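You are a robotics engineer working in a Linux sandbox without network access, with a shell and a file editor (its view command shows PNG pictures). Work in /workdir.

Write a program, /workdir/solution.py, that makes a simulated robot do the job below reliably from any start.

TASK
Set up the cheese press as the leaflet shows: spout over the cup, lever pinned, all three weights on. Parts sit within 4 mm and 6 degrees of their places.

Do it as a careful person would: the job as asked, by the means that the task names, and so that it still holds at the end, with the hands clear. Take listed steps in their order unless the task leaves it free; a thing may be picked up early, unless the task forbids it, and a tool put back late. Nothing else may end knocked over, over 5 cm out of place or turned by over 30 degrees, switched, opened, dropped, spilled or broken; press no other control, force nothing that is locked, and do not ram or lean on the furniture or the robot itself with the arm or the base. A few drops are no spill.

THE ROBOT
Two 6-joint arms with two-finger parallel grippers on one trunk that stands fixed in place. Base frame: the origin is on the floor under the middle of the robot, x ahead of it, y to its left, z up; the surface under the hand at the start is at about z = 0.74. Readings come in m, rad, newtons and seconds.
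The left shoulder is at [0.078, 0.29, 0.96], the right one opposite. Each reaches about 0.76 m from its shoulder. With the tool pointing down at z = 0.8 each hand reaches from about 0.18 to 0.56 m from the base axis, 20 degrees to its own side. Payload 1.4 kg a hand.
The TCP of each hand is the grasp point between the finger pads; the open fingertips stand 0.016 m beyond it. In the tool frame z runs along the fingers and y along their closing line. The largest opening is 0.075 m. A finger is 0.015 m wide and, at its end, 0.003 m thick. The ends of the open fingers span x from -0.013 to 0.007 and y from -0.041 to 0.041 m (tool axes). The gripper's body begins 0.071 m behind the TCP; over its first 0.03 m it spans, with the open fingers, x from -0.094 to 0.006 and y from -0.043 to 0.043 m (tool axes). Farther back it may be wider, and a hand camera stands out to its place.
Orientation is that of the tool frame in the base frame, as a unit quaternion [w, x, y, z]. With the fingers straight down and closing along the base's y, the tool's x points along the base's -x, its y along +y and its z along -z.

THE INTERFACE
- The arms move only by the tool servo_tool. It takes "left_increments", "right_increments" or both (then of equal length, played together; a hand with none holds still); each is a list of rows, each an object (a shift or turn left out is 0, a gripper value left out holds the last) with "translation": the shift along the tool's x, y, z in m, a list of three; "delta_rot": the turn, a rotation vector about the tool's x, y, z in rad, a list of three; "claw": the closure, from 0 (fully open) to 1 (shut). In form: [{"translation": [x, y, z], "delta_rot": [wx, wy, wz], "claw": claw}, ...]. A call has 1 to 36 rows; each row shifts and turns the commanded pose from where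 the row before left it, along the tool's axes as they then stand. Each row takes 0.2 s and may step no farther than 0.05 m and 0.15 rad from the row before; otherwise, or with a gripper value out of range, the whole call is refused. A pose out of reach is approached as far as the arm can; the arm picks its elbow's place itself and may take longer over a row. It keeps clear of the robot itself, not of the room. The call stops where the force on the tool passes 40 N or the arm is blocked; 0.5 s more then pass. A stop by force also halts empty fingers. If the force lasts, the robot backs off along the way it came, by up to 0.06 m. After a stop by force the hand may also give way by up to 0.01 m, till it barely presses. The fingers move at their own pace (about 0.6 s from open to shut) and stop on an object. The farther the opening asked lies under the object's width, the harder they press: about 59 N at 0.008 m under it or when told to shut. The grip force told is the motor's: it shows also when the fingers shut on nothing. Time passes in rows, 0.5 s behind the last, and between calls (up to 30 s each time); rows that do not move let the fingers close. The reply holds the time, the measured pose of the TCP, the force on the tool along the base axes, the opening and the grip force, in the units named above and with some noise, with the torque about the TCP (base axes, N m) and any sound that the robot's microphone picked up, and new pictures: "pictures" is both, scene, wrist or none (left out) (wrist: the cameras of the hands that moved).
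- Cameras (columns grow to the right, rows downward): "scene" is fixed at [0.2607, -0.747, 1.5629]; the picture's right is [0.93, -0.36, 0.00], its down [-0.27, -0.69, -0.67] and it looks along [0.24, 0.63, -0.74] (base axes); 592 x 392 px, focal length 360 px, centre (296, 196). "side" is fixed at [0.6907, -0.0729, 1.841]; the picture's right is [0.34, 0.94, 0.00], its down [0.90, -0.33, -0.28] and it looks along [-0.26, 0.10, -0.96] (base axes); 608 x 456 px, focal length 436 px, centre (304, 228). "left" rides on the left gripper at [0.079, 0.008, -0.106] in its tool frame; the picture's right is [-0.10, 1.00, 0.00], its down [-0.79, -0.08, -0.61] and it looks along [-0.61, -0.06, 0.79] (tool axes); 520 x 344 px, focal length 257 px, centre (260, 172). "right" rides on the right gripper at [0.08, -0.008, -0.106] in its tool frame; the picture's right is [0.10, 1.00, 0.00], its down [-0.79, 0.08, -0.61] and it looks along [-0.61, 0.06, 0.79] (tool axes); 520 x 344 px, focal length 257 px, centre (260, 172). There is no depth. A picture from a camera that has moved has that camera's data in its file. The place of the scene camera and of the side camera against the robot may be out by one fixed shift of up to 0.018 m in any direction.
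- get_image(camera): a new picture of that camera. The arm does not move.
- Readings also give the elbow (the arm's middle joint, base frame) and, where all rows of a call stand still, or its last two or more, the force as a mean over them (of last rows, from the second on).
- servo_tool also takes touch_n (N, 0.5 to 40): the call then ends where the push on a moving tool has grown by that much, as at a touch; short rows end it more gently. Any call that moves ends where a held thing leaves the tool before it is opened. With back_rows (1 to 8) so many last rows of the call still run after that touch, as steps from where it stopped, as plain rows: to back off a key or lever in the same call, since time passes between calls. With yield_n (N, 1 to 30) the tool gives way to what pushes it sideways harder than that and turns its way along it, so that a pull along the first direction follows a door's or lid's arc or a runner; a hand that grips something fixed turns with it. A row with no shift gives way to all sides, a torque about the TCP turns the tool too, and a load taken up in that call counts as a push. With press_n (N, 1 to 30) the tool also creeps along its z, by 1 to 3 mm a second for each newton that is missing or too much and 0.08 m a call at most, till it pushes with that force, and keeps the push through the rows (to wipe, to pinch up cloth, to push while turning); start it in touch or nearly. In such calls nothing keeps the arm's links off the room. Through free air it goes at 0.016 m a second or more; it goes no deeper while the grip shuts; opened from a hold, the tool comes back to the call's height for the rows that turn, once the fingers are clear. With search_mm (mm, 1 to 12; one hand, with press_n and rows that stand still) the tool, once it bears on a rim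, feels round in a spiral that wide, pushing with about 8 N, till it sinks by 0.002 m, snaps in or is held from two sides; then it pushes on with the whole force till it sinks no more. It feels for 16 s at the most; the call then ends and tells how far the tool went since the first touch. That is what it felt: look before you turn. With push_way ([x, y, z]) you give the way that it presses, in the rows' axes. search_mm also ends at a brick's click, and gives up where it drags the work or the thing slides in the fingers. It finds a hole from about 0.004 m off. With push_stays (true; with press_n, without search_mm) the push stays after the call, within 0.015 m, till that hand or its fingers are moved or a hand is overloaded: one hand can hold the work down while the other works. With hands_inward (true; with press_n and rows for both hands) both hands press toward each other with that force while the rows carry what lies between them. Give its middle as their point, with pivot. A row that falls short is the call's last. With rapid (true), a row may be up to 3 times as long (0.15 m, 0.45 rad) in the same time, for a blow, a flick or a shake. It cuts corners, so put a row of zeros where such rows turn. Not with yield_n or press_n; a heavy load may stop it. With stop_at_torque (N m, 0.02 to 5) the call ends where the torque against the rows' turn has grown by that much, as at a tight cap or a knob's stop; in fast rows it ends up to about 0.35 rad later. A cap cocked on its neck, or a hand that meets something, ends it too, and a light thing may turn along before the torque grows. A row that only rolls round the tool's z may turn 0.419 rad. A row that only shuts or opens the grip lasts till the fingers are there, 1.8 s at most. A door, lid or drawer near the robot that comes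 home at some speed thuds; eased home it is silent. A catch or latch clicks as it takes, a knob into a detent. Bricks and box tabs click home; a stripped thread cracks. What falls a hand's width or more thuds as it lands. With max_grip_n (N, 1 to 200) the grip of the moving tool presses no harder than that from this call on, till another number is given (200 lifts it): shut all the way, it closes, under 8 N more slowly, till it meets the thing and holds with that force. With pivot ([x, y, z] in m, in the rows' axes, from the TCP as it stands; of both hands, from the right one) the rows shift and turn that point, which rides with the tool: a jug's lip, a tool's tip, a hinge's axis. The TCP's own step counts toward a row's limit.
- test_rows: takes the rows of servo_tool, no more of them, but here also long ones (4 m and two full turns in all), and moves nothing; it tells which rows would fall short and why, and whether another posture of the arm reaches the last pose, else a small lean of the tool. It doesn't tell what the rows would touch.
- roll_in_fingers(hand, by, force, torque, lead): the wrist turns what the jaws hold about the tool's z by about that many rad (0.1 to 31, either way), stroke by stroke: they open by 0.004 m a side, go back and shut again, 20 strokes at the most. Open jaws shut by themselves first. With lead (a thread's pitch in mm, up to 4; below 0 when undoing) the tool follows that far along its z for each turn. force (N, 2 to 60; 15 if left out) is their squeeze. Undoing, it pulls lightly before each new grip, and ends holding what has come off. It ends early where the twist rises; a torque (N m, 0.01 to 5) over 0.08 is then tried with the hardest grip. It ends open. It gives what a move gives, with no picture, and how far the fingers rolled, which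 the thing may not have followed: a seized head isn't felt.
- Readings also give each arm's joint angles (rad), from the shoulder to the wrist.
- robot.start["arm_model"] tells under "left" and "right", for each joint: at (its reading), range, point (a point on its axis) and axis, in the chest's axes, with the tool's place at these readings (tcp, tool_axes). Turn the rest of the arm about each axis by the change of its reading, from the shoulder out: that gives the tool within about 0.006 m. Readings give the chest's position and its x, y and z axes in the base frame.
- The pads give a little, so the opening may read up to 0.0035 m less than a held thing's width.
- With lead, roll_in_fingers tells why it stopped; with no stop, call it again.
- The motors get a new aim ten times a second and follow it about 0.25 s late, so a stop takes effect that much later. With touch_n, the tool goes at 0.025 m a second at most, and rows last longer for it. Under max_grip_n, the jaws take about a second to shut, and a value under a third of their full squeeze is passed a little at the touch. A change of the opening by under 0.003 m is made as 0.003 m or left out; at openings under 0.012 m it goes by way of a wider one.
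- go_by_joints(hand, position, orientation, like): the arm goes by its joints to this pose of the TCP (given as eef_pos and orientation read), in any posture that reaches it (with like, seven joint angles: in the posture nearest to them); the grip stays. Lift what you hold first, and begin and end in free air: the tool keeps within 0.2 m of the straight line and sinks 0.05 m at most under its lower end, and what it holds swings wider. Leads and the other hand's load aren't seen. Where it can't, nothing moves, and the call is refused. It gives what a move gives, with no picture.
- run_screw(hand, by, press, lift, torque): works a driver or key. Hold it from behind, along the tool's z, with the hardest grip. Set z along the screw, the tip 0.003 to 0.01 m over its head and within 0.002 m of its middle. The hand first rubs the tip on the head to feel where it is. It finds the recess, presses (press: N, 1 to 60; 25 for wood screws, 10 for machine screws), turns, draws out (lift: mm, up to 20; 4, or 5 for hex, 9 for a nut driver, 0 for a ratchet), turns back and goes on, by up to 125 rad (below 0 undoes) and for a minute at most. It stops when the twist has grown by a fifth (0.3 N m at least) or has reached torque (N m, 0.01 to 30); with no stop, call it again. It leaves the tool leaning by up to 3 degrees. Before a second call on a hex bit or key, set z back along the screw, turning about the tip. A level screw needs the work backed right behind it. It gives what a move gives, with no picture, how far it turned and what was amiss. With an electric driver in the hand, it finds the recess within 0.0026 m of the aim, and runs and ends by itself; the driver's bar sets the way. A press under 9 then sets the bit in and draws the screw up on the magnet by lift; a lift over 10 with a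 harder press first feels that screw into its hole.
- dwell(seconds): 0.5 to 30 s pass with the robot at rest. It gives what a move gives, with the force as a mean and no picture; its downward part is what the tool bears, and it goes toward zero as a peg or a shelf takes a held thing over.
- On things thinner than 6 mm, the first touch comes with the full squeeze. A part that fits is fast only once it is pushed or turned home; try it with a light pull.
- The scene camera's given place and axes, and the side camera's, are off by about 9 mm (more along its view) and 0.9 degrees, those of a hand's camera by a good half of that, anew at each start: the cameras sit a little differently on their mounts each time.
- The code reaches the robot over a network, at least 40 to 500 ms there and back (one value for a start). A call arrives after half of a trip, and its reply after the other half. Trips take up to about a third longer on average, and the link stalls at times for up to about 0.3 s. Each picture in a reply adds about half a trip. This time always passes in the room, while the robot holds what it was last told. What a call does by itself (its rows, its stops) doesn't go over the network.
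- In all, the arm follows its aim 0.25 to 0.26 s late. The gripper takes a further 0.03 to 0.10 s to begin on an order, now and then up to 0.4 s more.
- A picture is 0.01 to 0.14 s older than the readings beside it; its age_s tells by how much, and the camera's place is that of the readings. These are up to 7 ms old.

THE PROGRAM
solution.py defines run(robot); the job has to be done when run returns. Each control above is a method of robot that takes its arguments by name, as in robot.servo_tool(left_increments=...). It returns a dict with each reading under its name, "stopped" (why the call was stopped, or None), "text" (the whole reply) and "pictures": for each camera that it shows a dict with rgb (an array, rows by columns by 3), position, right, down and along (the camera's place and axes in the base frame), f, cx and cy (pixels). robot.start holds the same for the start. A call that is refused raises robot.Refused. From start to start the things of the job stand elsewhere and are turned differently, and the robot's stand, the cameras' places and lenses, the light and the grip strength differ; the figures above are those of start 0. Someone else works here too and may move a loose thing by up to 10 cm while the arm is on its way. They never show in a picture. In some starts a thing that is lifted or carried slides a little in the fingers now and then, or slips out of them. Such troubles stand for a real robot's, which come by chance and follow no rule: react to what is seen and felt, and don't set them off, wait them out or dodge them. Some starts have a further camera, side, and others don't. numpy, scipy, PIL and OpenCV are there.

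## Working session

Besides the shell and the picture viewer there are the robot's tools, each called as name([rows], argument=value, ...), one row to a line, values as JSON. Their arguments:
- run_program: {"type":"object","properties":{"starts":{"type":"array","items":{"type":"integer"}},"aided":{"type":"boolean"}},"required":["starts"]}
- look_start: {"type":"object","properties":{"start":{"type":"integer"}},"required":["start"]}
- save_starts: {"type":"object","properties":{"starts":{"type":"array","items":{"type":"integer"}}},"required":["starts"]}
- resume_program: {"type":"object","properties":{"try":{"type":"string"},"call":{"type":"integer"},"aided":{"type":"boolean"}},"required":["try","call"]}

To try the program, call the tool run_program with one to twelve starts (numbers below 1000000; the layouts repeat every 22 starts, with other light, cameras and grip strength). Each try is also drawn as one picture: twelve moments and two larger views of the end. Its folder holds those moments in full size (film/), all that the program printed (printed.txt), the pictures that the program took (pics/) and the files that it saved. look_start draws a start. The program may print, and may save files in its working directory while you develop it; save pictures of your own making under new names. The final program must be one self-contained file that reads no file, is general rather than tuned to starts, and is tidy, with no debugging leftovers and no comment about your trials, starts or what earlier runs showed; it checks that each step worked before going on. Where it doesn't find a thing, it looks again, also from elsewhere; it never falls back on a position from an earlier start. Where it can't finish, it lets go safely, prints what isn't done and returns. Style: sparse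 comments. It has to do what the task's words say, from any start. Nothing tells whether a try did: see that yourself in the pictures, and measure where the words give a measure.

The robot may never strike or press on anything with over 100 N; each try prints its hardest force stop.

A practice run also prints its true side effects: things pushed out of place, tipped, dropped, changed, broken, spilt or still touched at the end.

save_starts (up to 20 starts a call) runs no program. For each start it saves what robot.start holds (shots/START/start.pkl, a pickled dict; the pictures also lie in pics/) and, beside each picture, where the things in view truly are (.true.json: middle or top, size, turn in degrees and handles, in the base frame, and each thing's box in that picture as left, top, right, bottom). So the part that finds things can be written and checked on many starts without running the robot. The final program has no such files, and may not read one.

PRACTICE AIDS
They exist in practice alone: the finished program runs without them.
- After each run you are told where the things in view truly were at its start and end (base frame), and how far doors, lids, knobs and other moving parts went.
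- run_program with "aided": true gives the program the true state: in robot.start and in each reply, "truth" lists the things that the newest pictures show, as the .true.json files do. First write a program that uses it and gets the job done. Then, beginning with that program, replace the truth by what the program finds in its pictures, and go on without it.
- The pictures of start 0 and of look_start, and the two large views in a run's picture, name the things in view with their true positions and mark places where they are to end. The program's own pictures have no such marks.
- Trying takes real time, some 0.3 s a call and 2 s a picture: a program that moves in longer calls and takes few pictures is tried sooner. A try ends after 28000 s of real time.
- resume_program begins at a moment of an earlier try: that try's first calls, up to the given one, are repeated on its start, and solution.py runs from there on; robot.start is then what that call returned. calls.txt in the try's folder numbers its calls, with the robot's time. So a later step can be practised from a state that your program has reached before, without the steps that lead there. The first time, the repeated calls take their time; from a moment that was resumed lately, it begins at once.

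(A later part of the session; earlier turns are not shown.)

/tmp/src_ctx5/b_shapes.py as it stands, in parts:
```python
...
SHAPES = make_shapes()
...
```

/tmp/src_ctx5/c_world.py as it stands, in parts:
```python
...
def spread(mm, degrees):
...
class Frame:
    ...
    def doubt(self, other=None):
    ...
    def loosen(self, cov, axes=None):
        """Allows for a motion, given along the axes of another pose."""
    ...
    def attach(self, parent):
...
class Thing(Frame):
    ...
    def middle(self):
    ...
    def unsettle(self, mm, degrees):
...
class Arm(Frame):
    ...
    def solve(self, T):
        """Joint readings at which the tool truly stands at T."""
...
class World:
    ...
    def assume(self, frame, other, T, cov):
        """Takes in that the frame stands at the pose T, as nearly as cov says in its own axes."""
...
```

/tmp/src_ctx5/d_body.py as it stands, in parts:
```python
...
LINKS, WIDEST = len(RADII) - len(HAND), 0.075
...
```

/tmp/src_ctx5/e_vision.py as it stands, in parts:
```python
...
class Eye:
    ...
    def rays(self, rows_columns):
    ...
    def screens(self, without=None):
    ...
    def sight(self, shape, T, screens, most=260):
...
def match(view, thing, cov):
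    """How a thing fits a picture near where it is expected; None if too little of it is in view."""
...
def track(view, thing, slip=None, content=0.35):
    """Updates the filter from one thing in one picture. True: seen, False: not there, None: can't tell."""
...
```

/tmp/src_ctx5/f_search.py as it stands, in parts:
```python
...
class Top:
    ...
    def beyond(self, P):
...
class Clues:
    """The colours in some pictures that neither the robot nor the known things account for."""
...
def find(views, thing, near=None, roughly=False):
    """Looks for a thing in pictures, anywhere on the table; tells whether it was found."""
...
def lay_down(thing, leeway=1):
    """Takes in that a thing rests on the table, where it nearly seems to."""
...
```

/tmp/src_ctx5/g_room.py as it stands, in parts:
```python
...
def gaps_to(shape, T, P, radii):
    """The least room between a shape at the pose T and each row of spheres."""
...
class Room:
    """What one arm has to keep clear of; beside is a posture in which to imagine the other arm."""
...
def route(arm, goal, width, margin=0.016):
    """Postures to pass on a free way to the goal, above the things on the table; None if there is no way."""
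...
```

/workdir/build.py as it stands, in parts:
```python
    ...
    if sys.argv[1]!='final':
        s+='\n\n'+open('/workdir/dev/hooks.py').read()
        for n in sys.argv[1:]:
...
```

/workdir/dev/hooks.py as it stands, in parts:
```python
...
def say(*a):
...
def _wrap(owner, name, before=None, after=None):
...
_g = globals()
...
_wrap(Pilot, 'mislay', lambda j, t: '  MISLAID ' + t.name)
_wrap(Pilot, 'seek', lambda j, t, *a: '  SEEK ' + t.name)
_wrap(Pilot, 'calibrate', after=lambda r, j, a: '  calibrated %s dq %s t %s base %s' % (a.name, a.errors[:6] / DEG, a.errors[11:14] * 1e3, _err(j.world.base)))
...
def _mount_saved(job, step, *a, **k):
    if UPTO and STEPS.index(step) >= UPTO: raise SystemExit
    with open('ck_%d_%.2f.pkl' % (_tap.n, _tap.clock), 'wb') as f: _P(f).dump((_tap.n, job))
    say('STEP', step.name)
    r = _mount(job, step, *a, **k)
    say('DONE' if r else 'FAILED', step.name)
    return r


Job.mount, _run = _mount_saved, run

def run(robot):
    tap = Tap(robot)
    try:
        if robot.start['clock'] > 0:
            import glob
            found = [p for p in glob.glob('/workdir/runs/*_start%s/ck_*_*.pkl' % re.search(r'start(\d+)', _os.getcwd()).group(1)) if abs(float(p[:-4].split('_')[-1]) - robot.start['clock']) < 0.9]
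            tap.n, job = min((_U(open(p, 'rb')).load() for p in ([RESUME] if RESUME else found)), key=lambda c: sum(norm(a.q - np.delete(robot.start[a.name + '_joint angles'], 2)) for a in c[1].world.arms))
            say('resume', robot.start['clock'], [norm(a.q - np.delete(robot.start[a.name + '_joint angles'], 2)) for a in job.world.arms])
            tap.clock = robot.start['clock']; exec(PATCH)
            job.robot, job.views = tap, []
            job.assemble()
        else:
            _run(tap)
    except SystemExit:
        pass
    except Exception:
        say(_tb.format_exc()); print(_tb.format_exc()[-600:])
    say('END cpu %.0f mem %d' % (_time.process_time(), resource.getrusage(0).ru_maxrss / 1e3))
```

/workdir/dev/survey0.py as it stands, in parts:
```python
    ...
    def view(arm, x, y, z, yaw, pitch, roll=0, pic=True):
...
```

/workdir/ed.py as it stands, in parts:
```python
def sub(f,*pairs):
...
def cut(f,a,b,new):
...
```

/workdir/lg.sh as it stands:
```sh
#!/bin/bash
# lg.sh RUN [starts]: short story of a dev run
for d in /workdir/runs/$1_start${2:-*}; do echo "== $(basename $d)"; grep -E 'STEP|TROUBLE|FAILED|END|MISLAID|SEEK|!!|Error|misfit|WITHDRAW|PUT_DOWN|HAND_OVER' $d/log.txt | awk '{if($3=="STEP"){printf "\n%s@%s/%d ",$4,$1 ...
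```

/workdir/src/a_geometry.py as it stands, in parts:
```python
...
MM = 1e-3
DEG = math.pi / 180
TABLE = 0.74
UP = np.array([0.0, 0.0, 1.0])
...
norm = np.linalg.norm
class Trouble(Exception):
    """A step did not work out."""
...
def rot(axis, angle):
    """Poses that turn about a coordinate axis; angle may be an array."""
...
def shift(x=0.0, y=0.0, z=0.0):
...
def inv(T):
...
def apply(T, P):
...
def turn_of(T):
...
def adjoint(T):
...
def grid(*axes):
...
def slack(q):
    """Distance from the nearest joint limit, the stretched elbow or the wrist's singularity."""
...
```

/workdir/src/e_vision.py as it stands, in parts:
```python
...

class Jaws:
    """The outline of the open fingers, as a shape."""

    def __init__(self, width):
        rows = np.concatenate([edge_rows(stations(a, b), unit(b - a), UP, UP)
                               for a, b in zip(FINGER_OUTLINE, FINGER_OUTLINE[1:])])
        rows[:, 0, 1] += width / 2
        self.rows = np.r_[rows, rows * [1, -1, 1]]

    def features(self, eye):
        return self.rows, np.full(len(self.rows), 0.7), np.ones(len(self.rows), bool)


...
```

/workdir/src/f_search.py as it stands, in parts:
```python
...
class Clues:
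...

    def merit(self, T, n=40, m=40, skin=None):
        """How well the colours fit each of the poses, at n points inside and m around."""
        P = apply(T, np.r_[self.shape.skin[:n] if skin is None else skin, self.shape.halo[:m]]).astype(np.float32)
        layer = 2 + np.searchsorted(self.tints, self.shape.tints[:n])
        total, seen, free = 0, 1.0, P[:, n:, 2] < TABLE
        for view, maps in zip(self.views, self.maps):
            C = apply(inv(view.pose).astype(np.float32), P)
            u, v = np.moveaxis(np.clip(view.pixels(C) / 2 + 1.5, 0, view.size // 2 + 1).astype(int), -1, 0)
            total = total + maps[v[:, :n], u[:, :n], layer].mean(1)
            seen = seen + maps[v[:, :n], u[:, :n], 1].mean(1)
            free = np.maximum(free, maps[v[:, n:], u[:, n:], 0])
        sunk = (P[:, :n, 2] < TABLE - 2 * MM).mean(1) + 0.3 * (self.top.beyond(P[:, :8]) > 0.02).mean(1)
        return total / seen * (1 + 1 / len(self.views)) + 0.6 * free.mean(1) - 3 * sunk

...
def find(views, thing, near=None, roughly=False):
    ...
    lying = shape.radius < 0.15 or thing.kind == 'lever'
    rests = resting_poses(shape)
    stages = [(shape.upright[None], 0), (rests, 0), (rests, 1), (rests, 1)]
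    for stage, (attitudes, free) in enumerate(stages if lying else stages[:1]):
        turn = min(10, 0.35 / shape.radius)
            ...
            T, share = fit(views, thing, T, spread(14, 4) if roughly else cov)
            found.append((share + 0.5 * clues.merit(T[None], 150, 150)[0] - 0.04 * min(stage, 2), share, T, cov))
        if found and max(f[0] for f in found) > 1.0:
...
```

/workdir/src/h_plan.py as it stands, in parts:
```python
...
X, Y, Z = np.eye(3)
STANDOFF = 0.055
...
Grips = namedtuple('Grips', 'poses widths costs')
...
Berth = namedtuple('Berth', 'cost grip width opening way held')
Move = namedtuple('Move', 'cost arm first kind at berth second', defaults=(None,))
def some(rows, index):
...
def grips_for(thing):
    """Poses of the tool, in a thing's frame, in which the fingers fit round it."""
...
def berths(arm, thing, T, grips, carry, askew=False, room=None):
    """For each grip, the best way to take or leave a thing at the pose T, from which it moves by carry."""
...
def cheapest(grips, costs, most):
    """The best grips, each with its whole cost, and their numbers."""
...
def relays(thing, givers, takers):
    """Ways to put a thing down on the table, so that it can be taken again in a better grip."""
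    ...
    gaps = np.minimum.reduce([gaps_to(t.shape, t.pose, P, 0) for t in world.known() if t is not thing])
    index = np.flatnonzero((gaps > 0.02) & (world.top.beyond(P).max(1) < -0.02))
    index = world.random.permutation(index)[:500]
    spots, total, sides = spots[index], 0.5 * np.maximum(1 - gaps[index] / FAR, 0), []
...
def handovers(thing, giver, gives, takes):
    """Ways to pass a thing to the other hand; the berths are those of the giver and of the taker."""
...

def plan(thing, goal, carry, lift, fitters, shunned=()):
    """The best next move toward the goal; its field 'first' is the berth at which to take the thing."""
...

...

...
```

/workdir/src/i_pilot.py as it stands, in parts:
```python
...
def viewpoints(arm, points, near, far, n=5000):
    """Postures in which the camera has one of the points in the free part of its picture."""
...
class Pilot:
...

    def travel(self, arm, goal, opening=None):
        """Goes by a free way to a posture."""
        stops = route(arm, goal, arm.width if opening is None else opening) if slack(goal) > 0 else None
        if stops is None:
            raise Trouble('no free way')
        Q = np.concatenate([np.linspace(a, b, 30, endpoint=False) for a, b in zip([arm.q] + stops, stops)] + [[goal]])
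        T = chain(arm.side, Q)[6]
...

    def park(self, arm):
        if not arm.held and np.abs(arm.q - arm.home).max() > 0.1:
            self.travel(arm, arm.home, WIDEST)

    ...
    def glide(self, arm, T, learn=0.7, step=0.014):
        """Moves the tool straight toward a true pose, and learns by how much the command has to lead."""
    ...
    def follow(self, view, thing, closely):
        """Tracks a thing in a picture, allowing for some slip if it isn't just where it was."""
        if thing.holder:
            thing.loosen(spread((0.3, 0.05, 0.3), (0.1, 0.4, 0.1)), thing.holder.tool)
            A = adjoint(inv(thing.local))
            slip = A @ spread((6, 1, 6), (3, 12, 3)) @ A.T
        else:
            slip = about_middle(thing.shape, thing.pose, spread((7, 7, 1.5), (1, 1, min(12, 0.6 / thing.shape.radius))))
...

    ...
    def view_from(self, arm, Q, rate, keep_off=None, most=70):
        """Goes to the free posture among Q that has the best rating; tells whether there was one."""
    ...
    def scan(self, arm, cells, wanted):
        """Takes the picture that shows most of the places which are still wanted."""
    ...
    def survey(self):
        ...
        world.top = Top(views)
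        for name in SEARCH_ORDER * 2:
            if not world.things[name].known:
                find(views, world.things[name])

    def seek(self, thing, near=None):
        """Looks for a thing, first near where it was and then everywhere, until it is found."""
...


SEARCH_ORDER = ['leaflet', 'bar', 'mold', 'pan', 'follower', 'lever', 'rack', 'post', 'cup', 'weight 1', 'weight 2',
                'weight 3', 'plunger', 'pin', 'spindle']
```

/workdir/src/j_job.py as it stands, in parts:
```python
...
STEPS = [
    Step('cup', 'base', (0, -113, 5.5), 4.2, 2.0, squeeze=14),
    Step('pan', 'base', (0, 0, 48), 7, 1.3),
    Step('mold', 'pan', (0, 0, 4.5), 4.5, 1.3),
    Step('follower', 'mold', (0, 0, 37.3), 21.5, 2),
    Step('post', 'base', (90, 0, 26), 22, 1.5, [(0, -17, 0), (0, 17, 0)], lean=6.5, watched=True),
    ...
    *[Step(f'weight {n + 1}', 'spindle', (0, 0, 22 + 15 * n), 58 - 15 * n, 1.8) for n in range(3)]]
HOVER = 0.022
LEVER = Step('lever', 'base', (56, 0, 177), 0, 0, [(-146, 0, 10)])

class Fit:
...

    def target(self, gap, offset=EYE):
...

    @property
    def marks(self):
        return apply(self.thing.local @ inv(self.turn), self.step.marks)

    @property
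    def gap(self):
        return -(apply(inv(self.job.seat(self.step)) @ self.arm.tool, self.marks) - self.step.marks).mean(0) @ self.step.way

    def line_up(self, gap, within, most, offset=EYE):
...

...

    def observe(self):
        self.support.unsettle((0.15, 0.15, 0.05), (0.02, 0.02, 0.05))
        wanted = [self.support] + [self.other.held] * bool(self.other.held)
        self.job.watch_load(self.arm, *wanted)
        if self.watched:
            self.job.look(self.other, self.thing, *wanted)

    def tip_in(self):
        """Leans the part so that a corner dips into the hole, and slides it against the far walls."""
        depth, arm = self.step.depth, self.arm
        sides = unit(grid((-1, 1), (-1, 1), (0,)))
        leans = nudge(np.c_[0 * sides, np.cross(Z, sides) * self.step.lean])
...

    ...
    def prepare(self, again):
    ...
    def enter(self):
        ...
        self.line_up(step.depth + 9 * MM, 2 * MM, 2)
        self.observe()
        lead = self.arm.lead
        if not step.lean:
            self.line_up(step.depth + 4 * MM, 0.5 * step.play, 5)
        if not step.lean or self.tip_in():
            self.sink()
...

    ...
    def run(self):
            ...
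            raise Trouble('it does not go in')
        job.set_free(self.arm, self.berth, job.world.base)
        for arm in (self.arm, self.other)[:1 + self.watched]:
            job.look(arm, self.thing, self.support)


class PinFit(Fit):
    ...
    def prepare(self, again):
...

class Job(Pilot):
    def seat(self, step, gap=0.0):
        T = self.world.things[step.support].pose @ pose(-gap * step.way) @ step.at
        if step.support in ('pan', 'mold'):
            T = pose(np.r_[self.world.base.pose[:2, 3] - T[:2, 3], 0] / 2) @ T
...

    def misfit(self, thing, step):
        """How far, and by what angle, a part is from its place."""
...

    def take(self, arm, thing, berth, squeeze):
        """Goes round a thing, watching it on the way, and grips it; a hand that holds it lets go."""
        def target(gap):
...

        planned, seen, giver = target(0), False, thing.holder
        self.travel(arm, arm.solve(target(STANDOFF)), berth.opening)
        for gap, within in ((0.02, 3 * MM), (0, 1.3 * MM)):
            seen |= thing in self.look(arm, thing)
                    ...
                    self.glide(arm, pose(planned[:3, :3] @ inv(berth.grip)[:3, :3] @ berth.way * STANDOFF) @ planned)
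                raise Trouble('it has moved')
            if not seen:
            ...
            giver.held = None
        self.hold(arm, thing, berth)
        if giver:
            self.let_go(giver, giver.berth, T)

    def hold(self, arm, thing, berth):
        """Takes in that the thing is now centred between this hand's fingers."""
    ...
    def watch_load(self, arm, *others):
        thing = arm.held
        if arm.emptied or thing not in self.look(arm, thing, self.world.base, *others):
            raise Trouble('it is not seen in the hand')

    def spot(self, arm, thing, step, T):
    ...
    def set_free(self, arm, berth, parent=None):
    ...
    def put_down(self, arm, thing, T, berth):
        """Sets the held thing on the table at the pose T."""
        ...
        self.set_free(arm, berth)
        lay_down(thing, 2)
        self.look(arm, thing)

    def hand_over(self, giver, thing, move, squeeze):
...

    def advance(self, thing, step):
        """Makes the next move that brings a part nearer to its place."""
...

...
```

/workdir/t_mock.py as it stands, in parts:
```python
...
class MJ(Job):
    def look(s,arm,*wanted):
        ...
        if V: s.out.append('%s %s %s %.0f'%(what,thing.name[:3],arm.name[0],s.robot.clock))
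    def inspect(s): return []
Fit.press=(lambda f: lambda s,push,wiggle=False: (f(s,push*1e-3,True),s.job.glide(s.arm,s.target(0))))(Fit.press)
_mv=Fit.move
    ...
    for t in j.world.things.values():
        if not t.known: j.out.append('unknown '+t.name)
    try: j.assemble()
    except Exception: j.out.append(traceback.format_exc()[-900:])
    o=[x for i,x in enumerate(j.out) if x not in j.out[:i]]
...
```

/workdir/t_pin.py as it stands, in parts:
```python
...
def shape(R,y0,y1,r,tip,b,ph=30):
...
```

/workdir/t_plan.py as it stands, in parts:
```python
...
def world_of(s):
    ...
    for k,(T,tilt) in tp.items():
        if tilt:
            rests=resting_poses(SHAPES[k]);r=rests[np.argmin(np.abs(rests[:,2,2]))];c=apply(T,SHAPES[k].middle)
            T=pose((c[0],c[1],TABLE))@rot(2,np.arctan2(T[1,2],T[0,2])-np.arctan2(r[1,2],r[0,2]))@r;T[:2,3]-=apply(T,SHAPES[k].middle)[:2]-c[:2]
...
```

```bash
cd /workdir && python - <<'E'
from ed import *
sub('i_pilot.py',"""        stops = route(arm, goal, arm.width if opening is None else opening) if slack(goal) > 0 else None
        if stops is None:
            raise Trouble('no free way')
""","""        width, other = arm.width if opening is None else opening, self.world.other(arm)
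        if slack(goal) <= 0:
            raise Trouble('out of reach')
        stops = route(arm, goal, width)
        if stops is None and make_way and not other.held and not other.parked:
            self.travel(other, other.home, WIDEST, False)
            stops = route(arm, goal, width)
        if stops is None:
            raise Trouble('no free way')
""","def travel(self, arm, goal, opening=None):","def travel(self, arm, goal, opening=None, make_way=True):",
"""        if not arm.held and np.abs(arm.q - arm.home).max() > 0.1:""","""        if not arm.held and not arm.parked:""",
"""        if thing.holder:
            thing.loosen(spread((0.3, 0.05, 0.3), (0.1, 0.4, 0.1)), thing.holder.tool)
            A = adjoint(inv(thing.local))
            slip = A @ spread((6, 1, 6), (3, 12, 3)) @ A.T
""","""        if thing.holder:
            thing.loosen(spread((0.3, 0.05, 0.3), (0.1, 0.4, 0.1)), thing.holder.tool)
            slip = finger_slip(thing)
""",
"""        for name in SEARCH_ORDER * 2:
            if not world.things[name].known:
                find(views, world.things[name])
""","""        things = [world.things[name] for name in SEARCH_ORDER]
        for thing in things * 2:
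            if not thing.known:
                find(views, thing)
        for thing in things:
            if not thing.known:
                with suppress(Trouble):
                    self.seek(thing, earlier=views)
""")
cut('i_pilot.py','    def seek(','SEARCH_ORDER = [','''    def seek(self, thing, near=None, earlier=()):
        """Looks for a thing, first near where it was and then everywhere, until it is found."""
        world, views = self.world, [*earlier, *self.views[-1:]]
        cells = grid(np.arange(0.17, 0.86, 0.035), np.arange(-0.6, 0.61, 0.035), [TABLE + 0.012])
        cells = cells[world.top.beyond(cells) < 0]
        wanted = 0.1 + (0 * cells[:, 0] if near is None else np.exp(-(norm(cells[:, :2] - near[:2], axis=1) / 0.13) ** 2))
        if near is None and earlier:
            wanted += Clues(views, thing).hints(cells)
        for count in range(10):
            free = [arm for arm in world.arms if not arm.held]
            arm = max(free, key=lambda arm: wanted ** 2 @ np.exp(-3 * arm.side * cells[:, 1]))
            self.park(world.other(arm))
            if self.scan(arm, cells, wanted):
                views = views[-5:] + self.views[-1:]
                for other in world.things.values():
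                    if not other.known and (other is thing or count == 1):
                        find(views, other, near if count < 3 and other is thing else None)
            if thing.known:
                return
        raise Trouble('it is not to be found')


''')
sub('f_search.py',"    def merit(self, T,","""    def hints(self, cells):
        \"\"\"How much of the thing's colour is seen at each place, from 0 to 1.\"\"\"
        eye, D = np.moveaxis(self.rays[::1 + len(self.rays) // 3000], 1, 0)
        spots = eye + D * (TABLE + 0.015 - eye[:, 2:]) / D[:, 2:]
        counts = np.sqrt((cdist(cells, spots) < 0.03).sum(1))
        return counts / (counts.max() + 1)

    def merit(self, T,""",
"- 0.04 * min(stage, 2), share","- 0.04 * min(stage, 2) - 0.1 * toppled, share",
"""            found.append((share""","""            toppled = T[2, 2] < 0.5 and thing.kind in ('cup', 'pan', 'mold', 'follower')
            found.append((share""")
sub('c_world.py',"""    @property
    def pose(self):
        return self.tool
""","""    @property
    def parked(self):
        return np.abs(self.q - self.home).max() < 0.1

    @property
    def pose(self):
        return self.tool
""")
sub('e_vision.py',"class Jaws:",'''def finger_slip(thing):
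    A = adjoint(inv(thing.local))
    return A @ spread((6, 1, 6), (3, 12, 3)) @ A.T


def regain(view, thing):
    """Looks whether a held thing has swung round between the fingers."""
    local, options = thing.local, []
    for angle in (20, -20, 40, -40, 60, -60, 85, -85):
        thing.local = rot(1, angle * DEG) @ local
        found = match(view, thing, thing.doubt(view.arm.camera) + finger_slip(thing))
        if found and not found.bare and found.share > 0.6:
            options.append((found.share, thing.local))
    thing.local = max(options, key=lambda option: option[0], default=(0, local))[1]
    if options:
        thing.loosen(finger_slip(thing))
    return bool(options) and track(view, thing)


class Jaws:''')
sub('h_plan.py',"""    index = np.flatnonzero((gaps > 0.02) & (world.top.beyond(P).max(1) < -0.02))
""","""    across, behind = apply(inv(world.base.pose), spots[:, :3, 3]).T[:2]
    index = np.flatnonzero((gaps > 0.02) & (world.top.beyond(P).max(1) < -0.02) & ((behind < -0.1) | (np.abs(across - 0.05) > 0.26)))
""")
cut('h_plan.py','def plan(',None,'''def pickups(arm, thing, lift, shunned=(), room=None):
    """The grips in which an arm has a thing or can take it, and their berths."""
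    if thing.holder:
        own = Grips(inv(thing.local)[None], np.array([arm.width]), np.zeros(1))
        return own, Berth(np.zeros(1), own.poses, own.widths, own.widths, Z[None], own.poses)
    first = berths(arm, thing, thing.pose, grips_for(thing), lift, True, room)
    for T in shunned:
        first.cost[turn_of(inv(T) @ thing.pose @ first.grip) < 0.3] += 1.5
    return grips_for(thing), first


def plan(thing, goal, carry, lift, fitters, shunned=()):
    """The best next move toward the goal; its field 'first' is the berth at which to take the thing.

    Without fitters, the thing is only to be laid aside."""
    holder, moves, givers, firsts = thing.holder, [], {}, {}
    finals = {arm: berths(arm, thing, goal, grips_for(thing), carry) for arm in fitters}
    for arm in [holder] if holder else thing.world.arms:
        own, first = pickups(arm, thing, lift, shunned)
        givers[arm], numbers = cheapest(own, first.cost, 24)
        firsts[arm] = some(first, numbers)
        if arm in fitters:
            final = berths(arm, thing, goal, own, carry) if holder else finals[arm]
            cost = own.costs + first.cost + final.cost
            k = cost.argmin()
            moves.append(Move(cost[k], arm, some(first, k), 'fit', goal, some(final, k)))
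    if all(move.cost > (6 if holder else 3.5) for move in moves):
        takers = {arm: cheapest(grips_for(thing), finals[arm].cost, 30)[0] for arm in fitters}
        more = [move._replace(cost=move.cost + 2) for move in relays(thing, givers, takers)]
        for arm in givers:
            takes = takers.get(thing.world.other(arm))
            if takes and len(takes.costs) and len(givers[arm].costs):
                more += [move._replace(cost=move.cost + 3.5) for move in handovers(thing, arm, givers[arm], takes)]
        moves += [move._replace(first=some(firsts[move.arm], move.first)) for move in more]
    moves = [move for move in moves if np.isfinite(move.cost)]
    if moves:
        return min(moves, key=lambda move: move.cost)
    if holder and fitters:
        return plan(thing, goal, carry, lift, ())
    raise Trouble('no way to grip it')
''')
cut('j_job.py','    def observe(self):','    def tip_in(','''    def observe(self):
        """Looks at the part and its support; tells whether the part was seen."""
        lever = self.job.world.things['lever']
        self.support.unsettle((0.15, 0.15, 0.05), (0.02, 0.02, 0.05))
        if self.thing.kind in ('spindle', 'weight'):
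            lever.loosen(spread(0.1, (0.3, 0.3, 0.05)), lever.pose @ shift(-100, 0, 10))
        wanted = [self.support] + [self.other.held] * bool(self.other.held)
        seen = self.job.watch_load(self.arm, *wanted)
        return self.watched and self.thing in self.job.look(self.other, self.thing, *wanted) or seen

''')
sub('j_job.py',"""        self.observe()
        for attempt in range(4):
            try:
                self.prepare(attempt)
""","""        seen = self.observe()
        for attempt in range(4):
            try:
                self.prepare(attempt or not seen)
""","""        self.observe()
        lead = self.arm.lead
        if not step.lean:""","""        if not self.observe():
            self.job.unsure = True
            raise Trouble('it is not seen in the hand')
        lead = self.arm.lead
        if not step.lean:""",
"        job.set_free(self.arm, self.berth, job.world.base)\n        for arm in","        job.set_free(self.arm, self.berth, self.support)\n        for arm in",
"""        thing = arm.held
        if arm.emptied or thing not in self.look(arm, thing, self.world.base, *others):
            raise Trouble('it is not seen in the hand')
""","""        \"\"\"Tells whether the held thing is seen.\"\"\"
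        thing = arm.held
        if arm.emptied:
            raise Trouble('it has slipped out')
        return thing in self.look(arm, thing, self.world.base, *others) or regain(self.views[-1], thing)
""","""        lay_down(thing, 2)
        self.look(arm, thing)
""","""        lay_down(thing, 2)
        thing.known = thing in self.look(arm, thing)
""","""class Job(Pilot):
""","""class Job(Pilot):
    unsure, shunned = False, ()

""",
"""        self.travel(arm, arm.solve(target(STANDOFF)), berth.opening)
        for gap""","""        self.shunned += planned,
        self.travel(arm, arm.solve(target(STANDOFF)), berth.opening)
        for gap""",
"""                raise Trouble('it has moved')""","""                self.shunned = ()
                raise Trouble('it has moved')""",
"""        self.hold(arm, thing, berth)
        if giver:""","""        self.hold(arm, thing, berth)
        self.shunned = ()
        if giver:""")
cut('j_job.py','    def advance(',None,'''    def advance(self, thing, step, aside):
        """Makes the next move that brings a part nearer to its place, or aside; tells whether it has got there."""
        world, seat = self.world, self.seat(step)
        carry = -(seat[:3, :3] @ step.way) * (step.depth + HOVER)
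        lodged = world.things[step.support].fitted or step.support == 'base'
        lift = carry if lodged and norm(thing.pose[:3, 3] - seat[:3, 3]) < step.depth + 0.01 else LIFT
        fitters = [] if aside or self.unsure else [world.left] if thing.kind == 'pin' else world.arms
        move = plan(thing, seat, carry, lift, fitters, self.shunned)
        arm = move.arm
        self.park(world.other(arm))
        if not thing.holder:
            self.take(arm, thing, move.first, step.squeeze)
            self.glide(arm, pose(lift) @ arm.tool, 0.5, 0.01)
            self.watch_load(arm)
        elif move.kind == 'relay':
            self.put_down(arm, thing, move.at, move.berth)
            self.unsure = False
            return aside
        elif move.kind == 'handover':
            self.hand_over(arm, thing, move, step.squeeze)
        else:
            (PinFit if thing.kind == 'pin' else Fit)(self, thing, step, move.berth).run()
            thing.fitted = self.in_place(thing, step)
            if not thing.fitted:
                raise Trouble('it is not in its place')
            level = self.seat(step) @ thing.turns[turn_of(inv(thing.pose) @ self.seat(step) @ thing.turns).argmin()]
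            if thing.kind not in ('pin', 'lever', 'spindle'):
                world.assume(thing, thing.parent, level, spread((step.play / MM,) * 2 + (1,), (0.5, 0.5, 90)))
        return thing.fitted

    def mount(self, step, aside=False):
        """Brings a part to its place, or out of the way, whatever happens to it meanwhile."""
        thing, troubles, self.shunned = self.world.things[step.name], 0, ()
        for _ in range(24):
            try:
                for needed in (self.world.base, thing):
                    if not needed.known:
                        self.seek(needed, needed.middle if needed.middle[2] > 0.7 else None)
                if self.advance(thing, step, aside):
                    return True
            except Trouble as trouble:
                self.recover(thing, trouble)
                troubles += 1
            if troubles > (2 if aside and not thing.holder else 9):
                break
        return False

    def recover(self, thing, trouble):
        self.reason = trouble
        for arm in self.world.arms:
            held = arm.held
            if held and arm.emptied:
                held.attach(None)
                arm.held, held.known, self.unsure = None, False, False
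            elif held and held is not thing:
                with suppress(Trouble):
                    self.set_free(arm, arm.berth, self.world.base)
                held.fitted = True

    def loose(self):
        return [(step, thing) for step in STEPS for thing in [self.world.things[step.name]] if thing.known and not thing.fitted]

    def clear_the_way(self):
        """Lays aside the parts that the growing press would put out of reach."""
        world, places, built, gone = self.world, {'base': self.world.base.pose}, [], []

        def effort(thing, *imagined):
            costs = []
            for arm in world.arms:
                room = Room(arm, [thing] + gone * bool(imagined), world.other(arm).home)
                room.shapes += imagined
                grips, first = pickups(arm, thing, LIFT, room=room)
                costs.append((grips.costs + first.cost).min())
            return min(costs)

        for step in STEPS:
            thing = world.things[step.name]
            if built and thing.known and not thing.fitted and norm(thing.middle - world.base.middle) < 0.36:
                if effort(thing, *built) > effort(thing) + 3:
                    self.mount(step, True)
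            places[step.name] = places[step.support] @ step.at
            built.append((thing.shape, places[step.name]))
            gone.append(thing)

    def unburden(self, thing):
        """Lays aside what lies on a part."""
        for step, other in self.loose():
            if thing.known and other is not thing:
                P = apply(pose(np.outer((0.3, 0.6, 1), LIFT)) @ thing.pose, thing.shape.probes)
                if gaps_to(other.shape, other.pose, P, 0).min() < 0:
                    self.mount(step, True)

    def inspect(self):
        """Looks the press over with both hands; a part that is not in its place counts as loose again."""
        world, steps = self.world, [step for step in STEPS if self.world.things[step.name].fitted]
        unseen = [world.things[step.name] for step in steps]

        def rate(eye, _):
            return sum(min(eye.sight(t.shape, t.pose, eye.screens(t), 40).weight.sum(), 200) ** 0.5 for t in unseen)

        for thing in unseen:
            thing.unsettle(0.3, 0.2)
        for arm in world.arms * 2:
            if unseen:
                self.park(world.other(arm))
                if self.view_from(arm, viewpoints(arm, [t.middle for t in unseen], 0.22, 0.36), rate, most=30):
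                    seen = self.look(arm, world.base, *unseen)
                    unseen = [thing for thing in unseen if thing not in seen]
        for step in steps:
            thing = world.things[step.name]
            thing.known = thing not in unseen
            thing.fitted = thing.known and self.in_place(thing, step, 5 * MM)

    def assemble(self):
        things = [self.world.things[step.name] for step in STEPS]
        self.clear_the_way()
        for _ in range(3):
            for n, (step, thing) in enumerate(zip(STEPS, things)):
                if not thing.fitted:
                    if n and any(later.fitted for later in things[n:]):
                        raise Trouble(f'the {step.name} has shifted')
                    self.unburden(thing)
                    if not self.mount(step):
                        raise Trouble(f'{step.name}: {self.reason}')
            self.inspect()
            if all(thing.fitted for thing in things):
                return

    def finish(self):
        """Lays down whatever is still held and takes the hands away."""
        for step in STEPS:
            if self.world.things[step.name].holder:
                self.mount(step, True)
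        for arm in self.world.arms * 2:
            with suppress(Trouble):
                if arm.held:
                    self.set_free(arm, arm.berth)
                self.park(arm)


def run(robot):
    job = Job(robot)
    try:
        job.survey()
        job.assemble()
    except Trouble as trouble:
        print('Stopped:', trouble)
    job.finish()
    missing = [step.name for step in STEPS if not job.world.things[step.name].fitted]
    print('Not done: ' + ', '.join(missing) if missing else 'The press is set up.')
''')
sub('j_job.py',"    def take(self, arm","""    def in_place(self, thing, step, within=3.5 * MM):
        far, turn = self.misfit(thing, step)
        return far < within + 4 * MM * (thing.kind == 'lever') and turn < 5 * DEG

    def take(self, arm""","HOVER = 0.022\n","HOVER, LIFT = 0.022, 0.045 * UP\n","unsure, shunned = False, ()","unsure, shunned, reason = False, (), 'it would not stay'")
h='/workdir/dev/hooks.py'
sub(h,"            job.assemble()\n","            _g['Job'], Job.survey = (lambda r: job), (lambda j: None)\n            type(job).clear_the_way = _clear if not job.world.things['cup'].fitted else lambda j: None\n            _run(tap)\n",
"    say('STEP', step.name)","    say('STEP', step.name + '(aside)' * bool(a))","Job.mount, _run = _mount_saved, run","Job.mount, _run, _clear, _Job = _mount_saved, run, Job.clear_the_way, Job",
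"    if UPTO and STEPS.index(step) >= UPTO:","    if UPTO and not a and STEPS.index(step) >= UPTO:",
"_wrap(Pilot, 'seek', lambda j, t, *a: '  SEEK ' + t.name)","_wrap(Pilot, 'seek', lambda j, t, *a, **k: '  SEEK ' + t.name)\n_wrap(_g, 'regain', after=lambda r, v, t: '  REGAIN %s %s' % (t.name, r))\n_wrap(Job, 'inspect', lambda j: 'STEP inspect')",
"_g['Job'], Job.survey = (lambda r: job), (lambda j: None)","Job.survey, Job.__new__, Job.__init__ = (lambda j: None), (lambda c, r: job), (lambda j, r: None)")
sub('/workdir/t_mock.py',"    def inspect(s): return []\n","    def mount(s,step,aside=False):\n        if aside: s.out.append('ASIDE '+step.name)\n        return super().mount(step,aside)\n","try: j.assemble()\n","try: j.assemble(); j.finish()\n    except Trouble as e: j.out.append('STOP %s'%e)\n",
"if not t.known: j.out","if not t.known and t.name!='rack': j.out")
sub('/workdir/t_plan.py',"        if tilt:\n","        if tilt and k=='post': c=apply(T,SHAPES[k].middle); T=pose(c)@rot(2,math.pi)@rot(1,92*DEG)@pose(-SHAPES[k].middle)\n        elif tilt:\n")
E
sed -i 's/misfit|WITHDRAW/REGAIN|WITHDRAW/' lg.sh
python build.py dev; export OMP_NUM_THREADS=1 OPENBLAS_NUM_THREADS=1; (timeout 560 python t_mock.py 0 1 2 3 4 5 6 7 8 9 10 > v/mock_a.txt 2>&1 &) ; timeout 560 python t_mock.py 16 18 13 14 11 12 15 17 19 20 21 > v/mock_b.txt 2>&1; sleep 10; cat v/mock_a.txt v/mock_b.txt
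```

```text
2479 lines
L0 673s cpu 23 left [] | 
L1 714s cpu 20 left [] | 
L2 715s cpu 29 left [] | 
L3 681s cpu 23 left [] | 
L4 729s cpu 24 left [] | 
L5 702s cpu 22 left [] | 
L6 781s cpu 30 left [] | ASIDE weight 3
L7 760s cpu 23 left [] | 
L8 689s cpu 23 left [] | 
L9 748s cpu 25 left [] | 
L16 782s cpu 17 left [] | 
L18 816s cpu 36 left [] | 
L13 332s cpu 10 left ['plunger'] | TROUBLE plunger: no way to grip it @plan<advance | STOP plunger: no way to grip it
L14 729s cpu 36 left [] | 
L11 704s cpu 28 left [] | 
L12 734s cpu 22 left [] | 
L15 817s cpu 20 left [] | ASIDE spindle
L17 670s cpu 25 left [] | 
L19 689s cpu 21 left [] | 
L20 753s cpu 19 left [] | 
L21 706s cpu 29 left [] | TROUBLE lever: no free way @travel<take<take<hand_over
```

```bash
cd /workdir && python build.py dev LIMIT=1400; free -m | head -2; du -sh runs; df -h . | tail -1
```

```text
2481 lines
               total        used        free      shared  buff/cache   available
Mem:            3984         321        3515          13         371        3663
995M	runs
/dev/vda        252G  2.8G   79G   4% /
```

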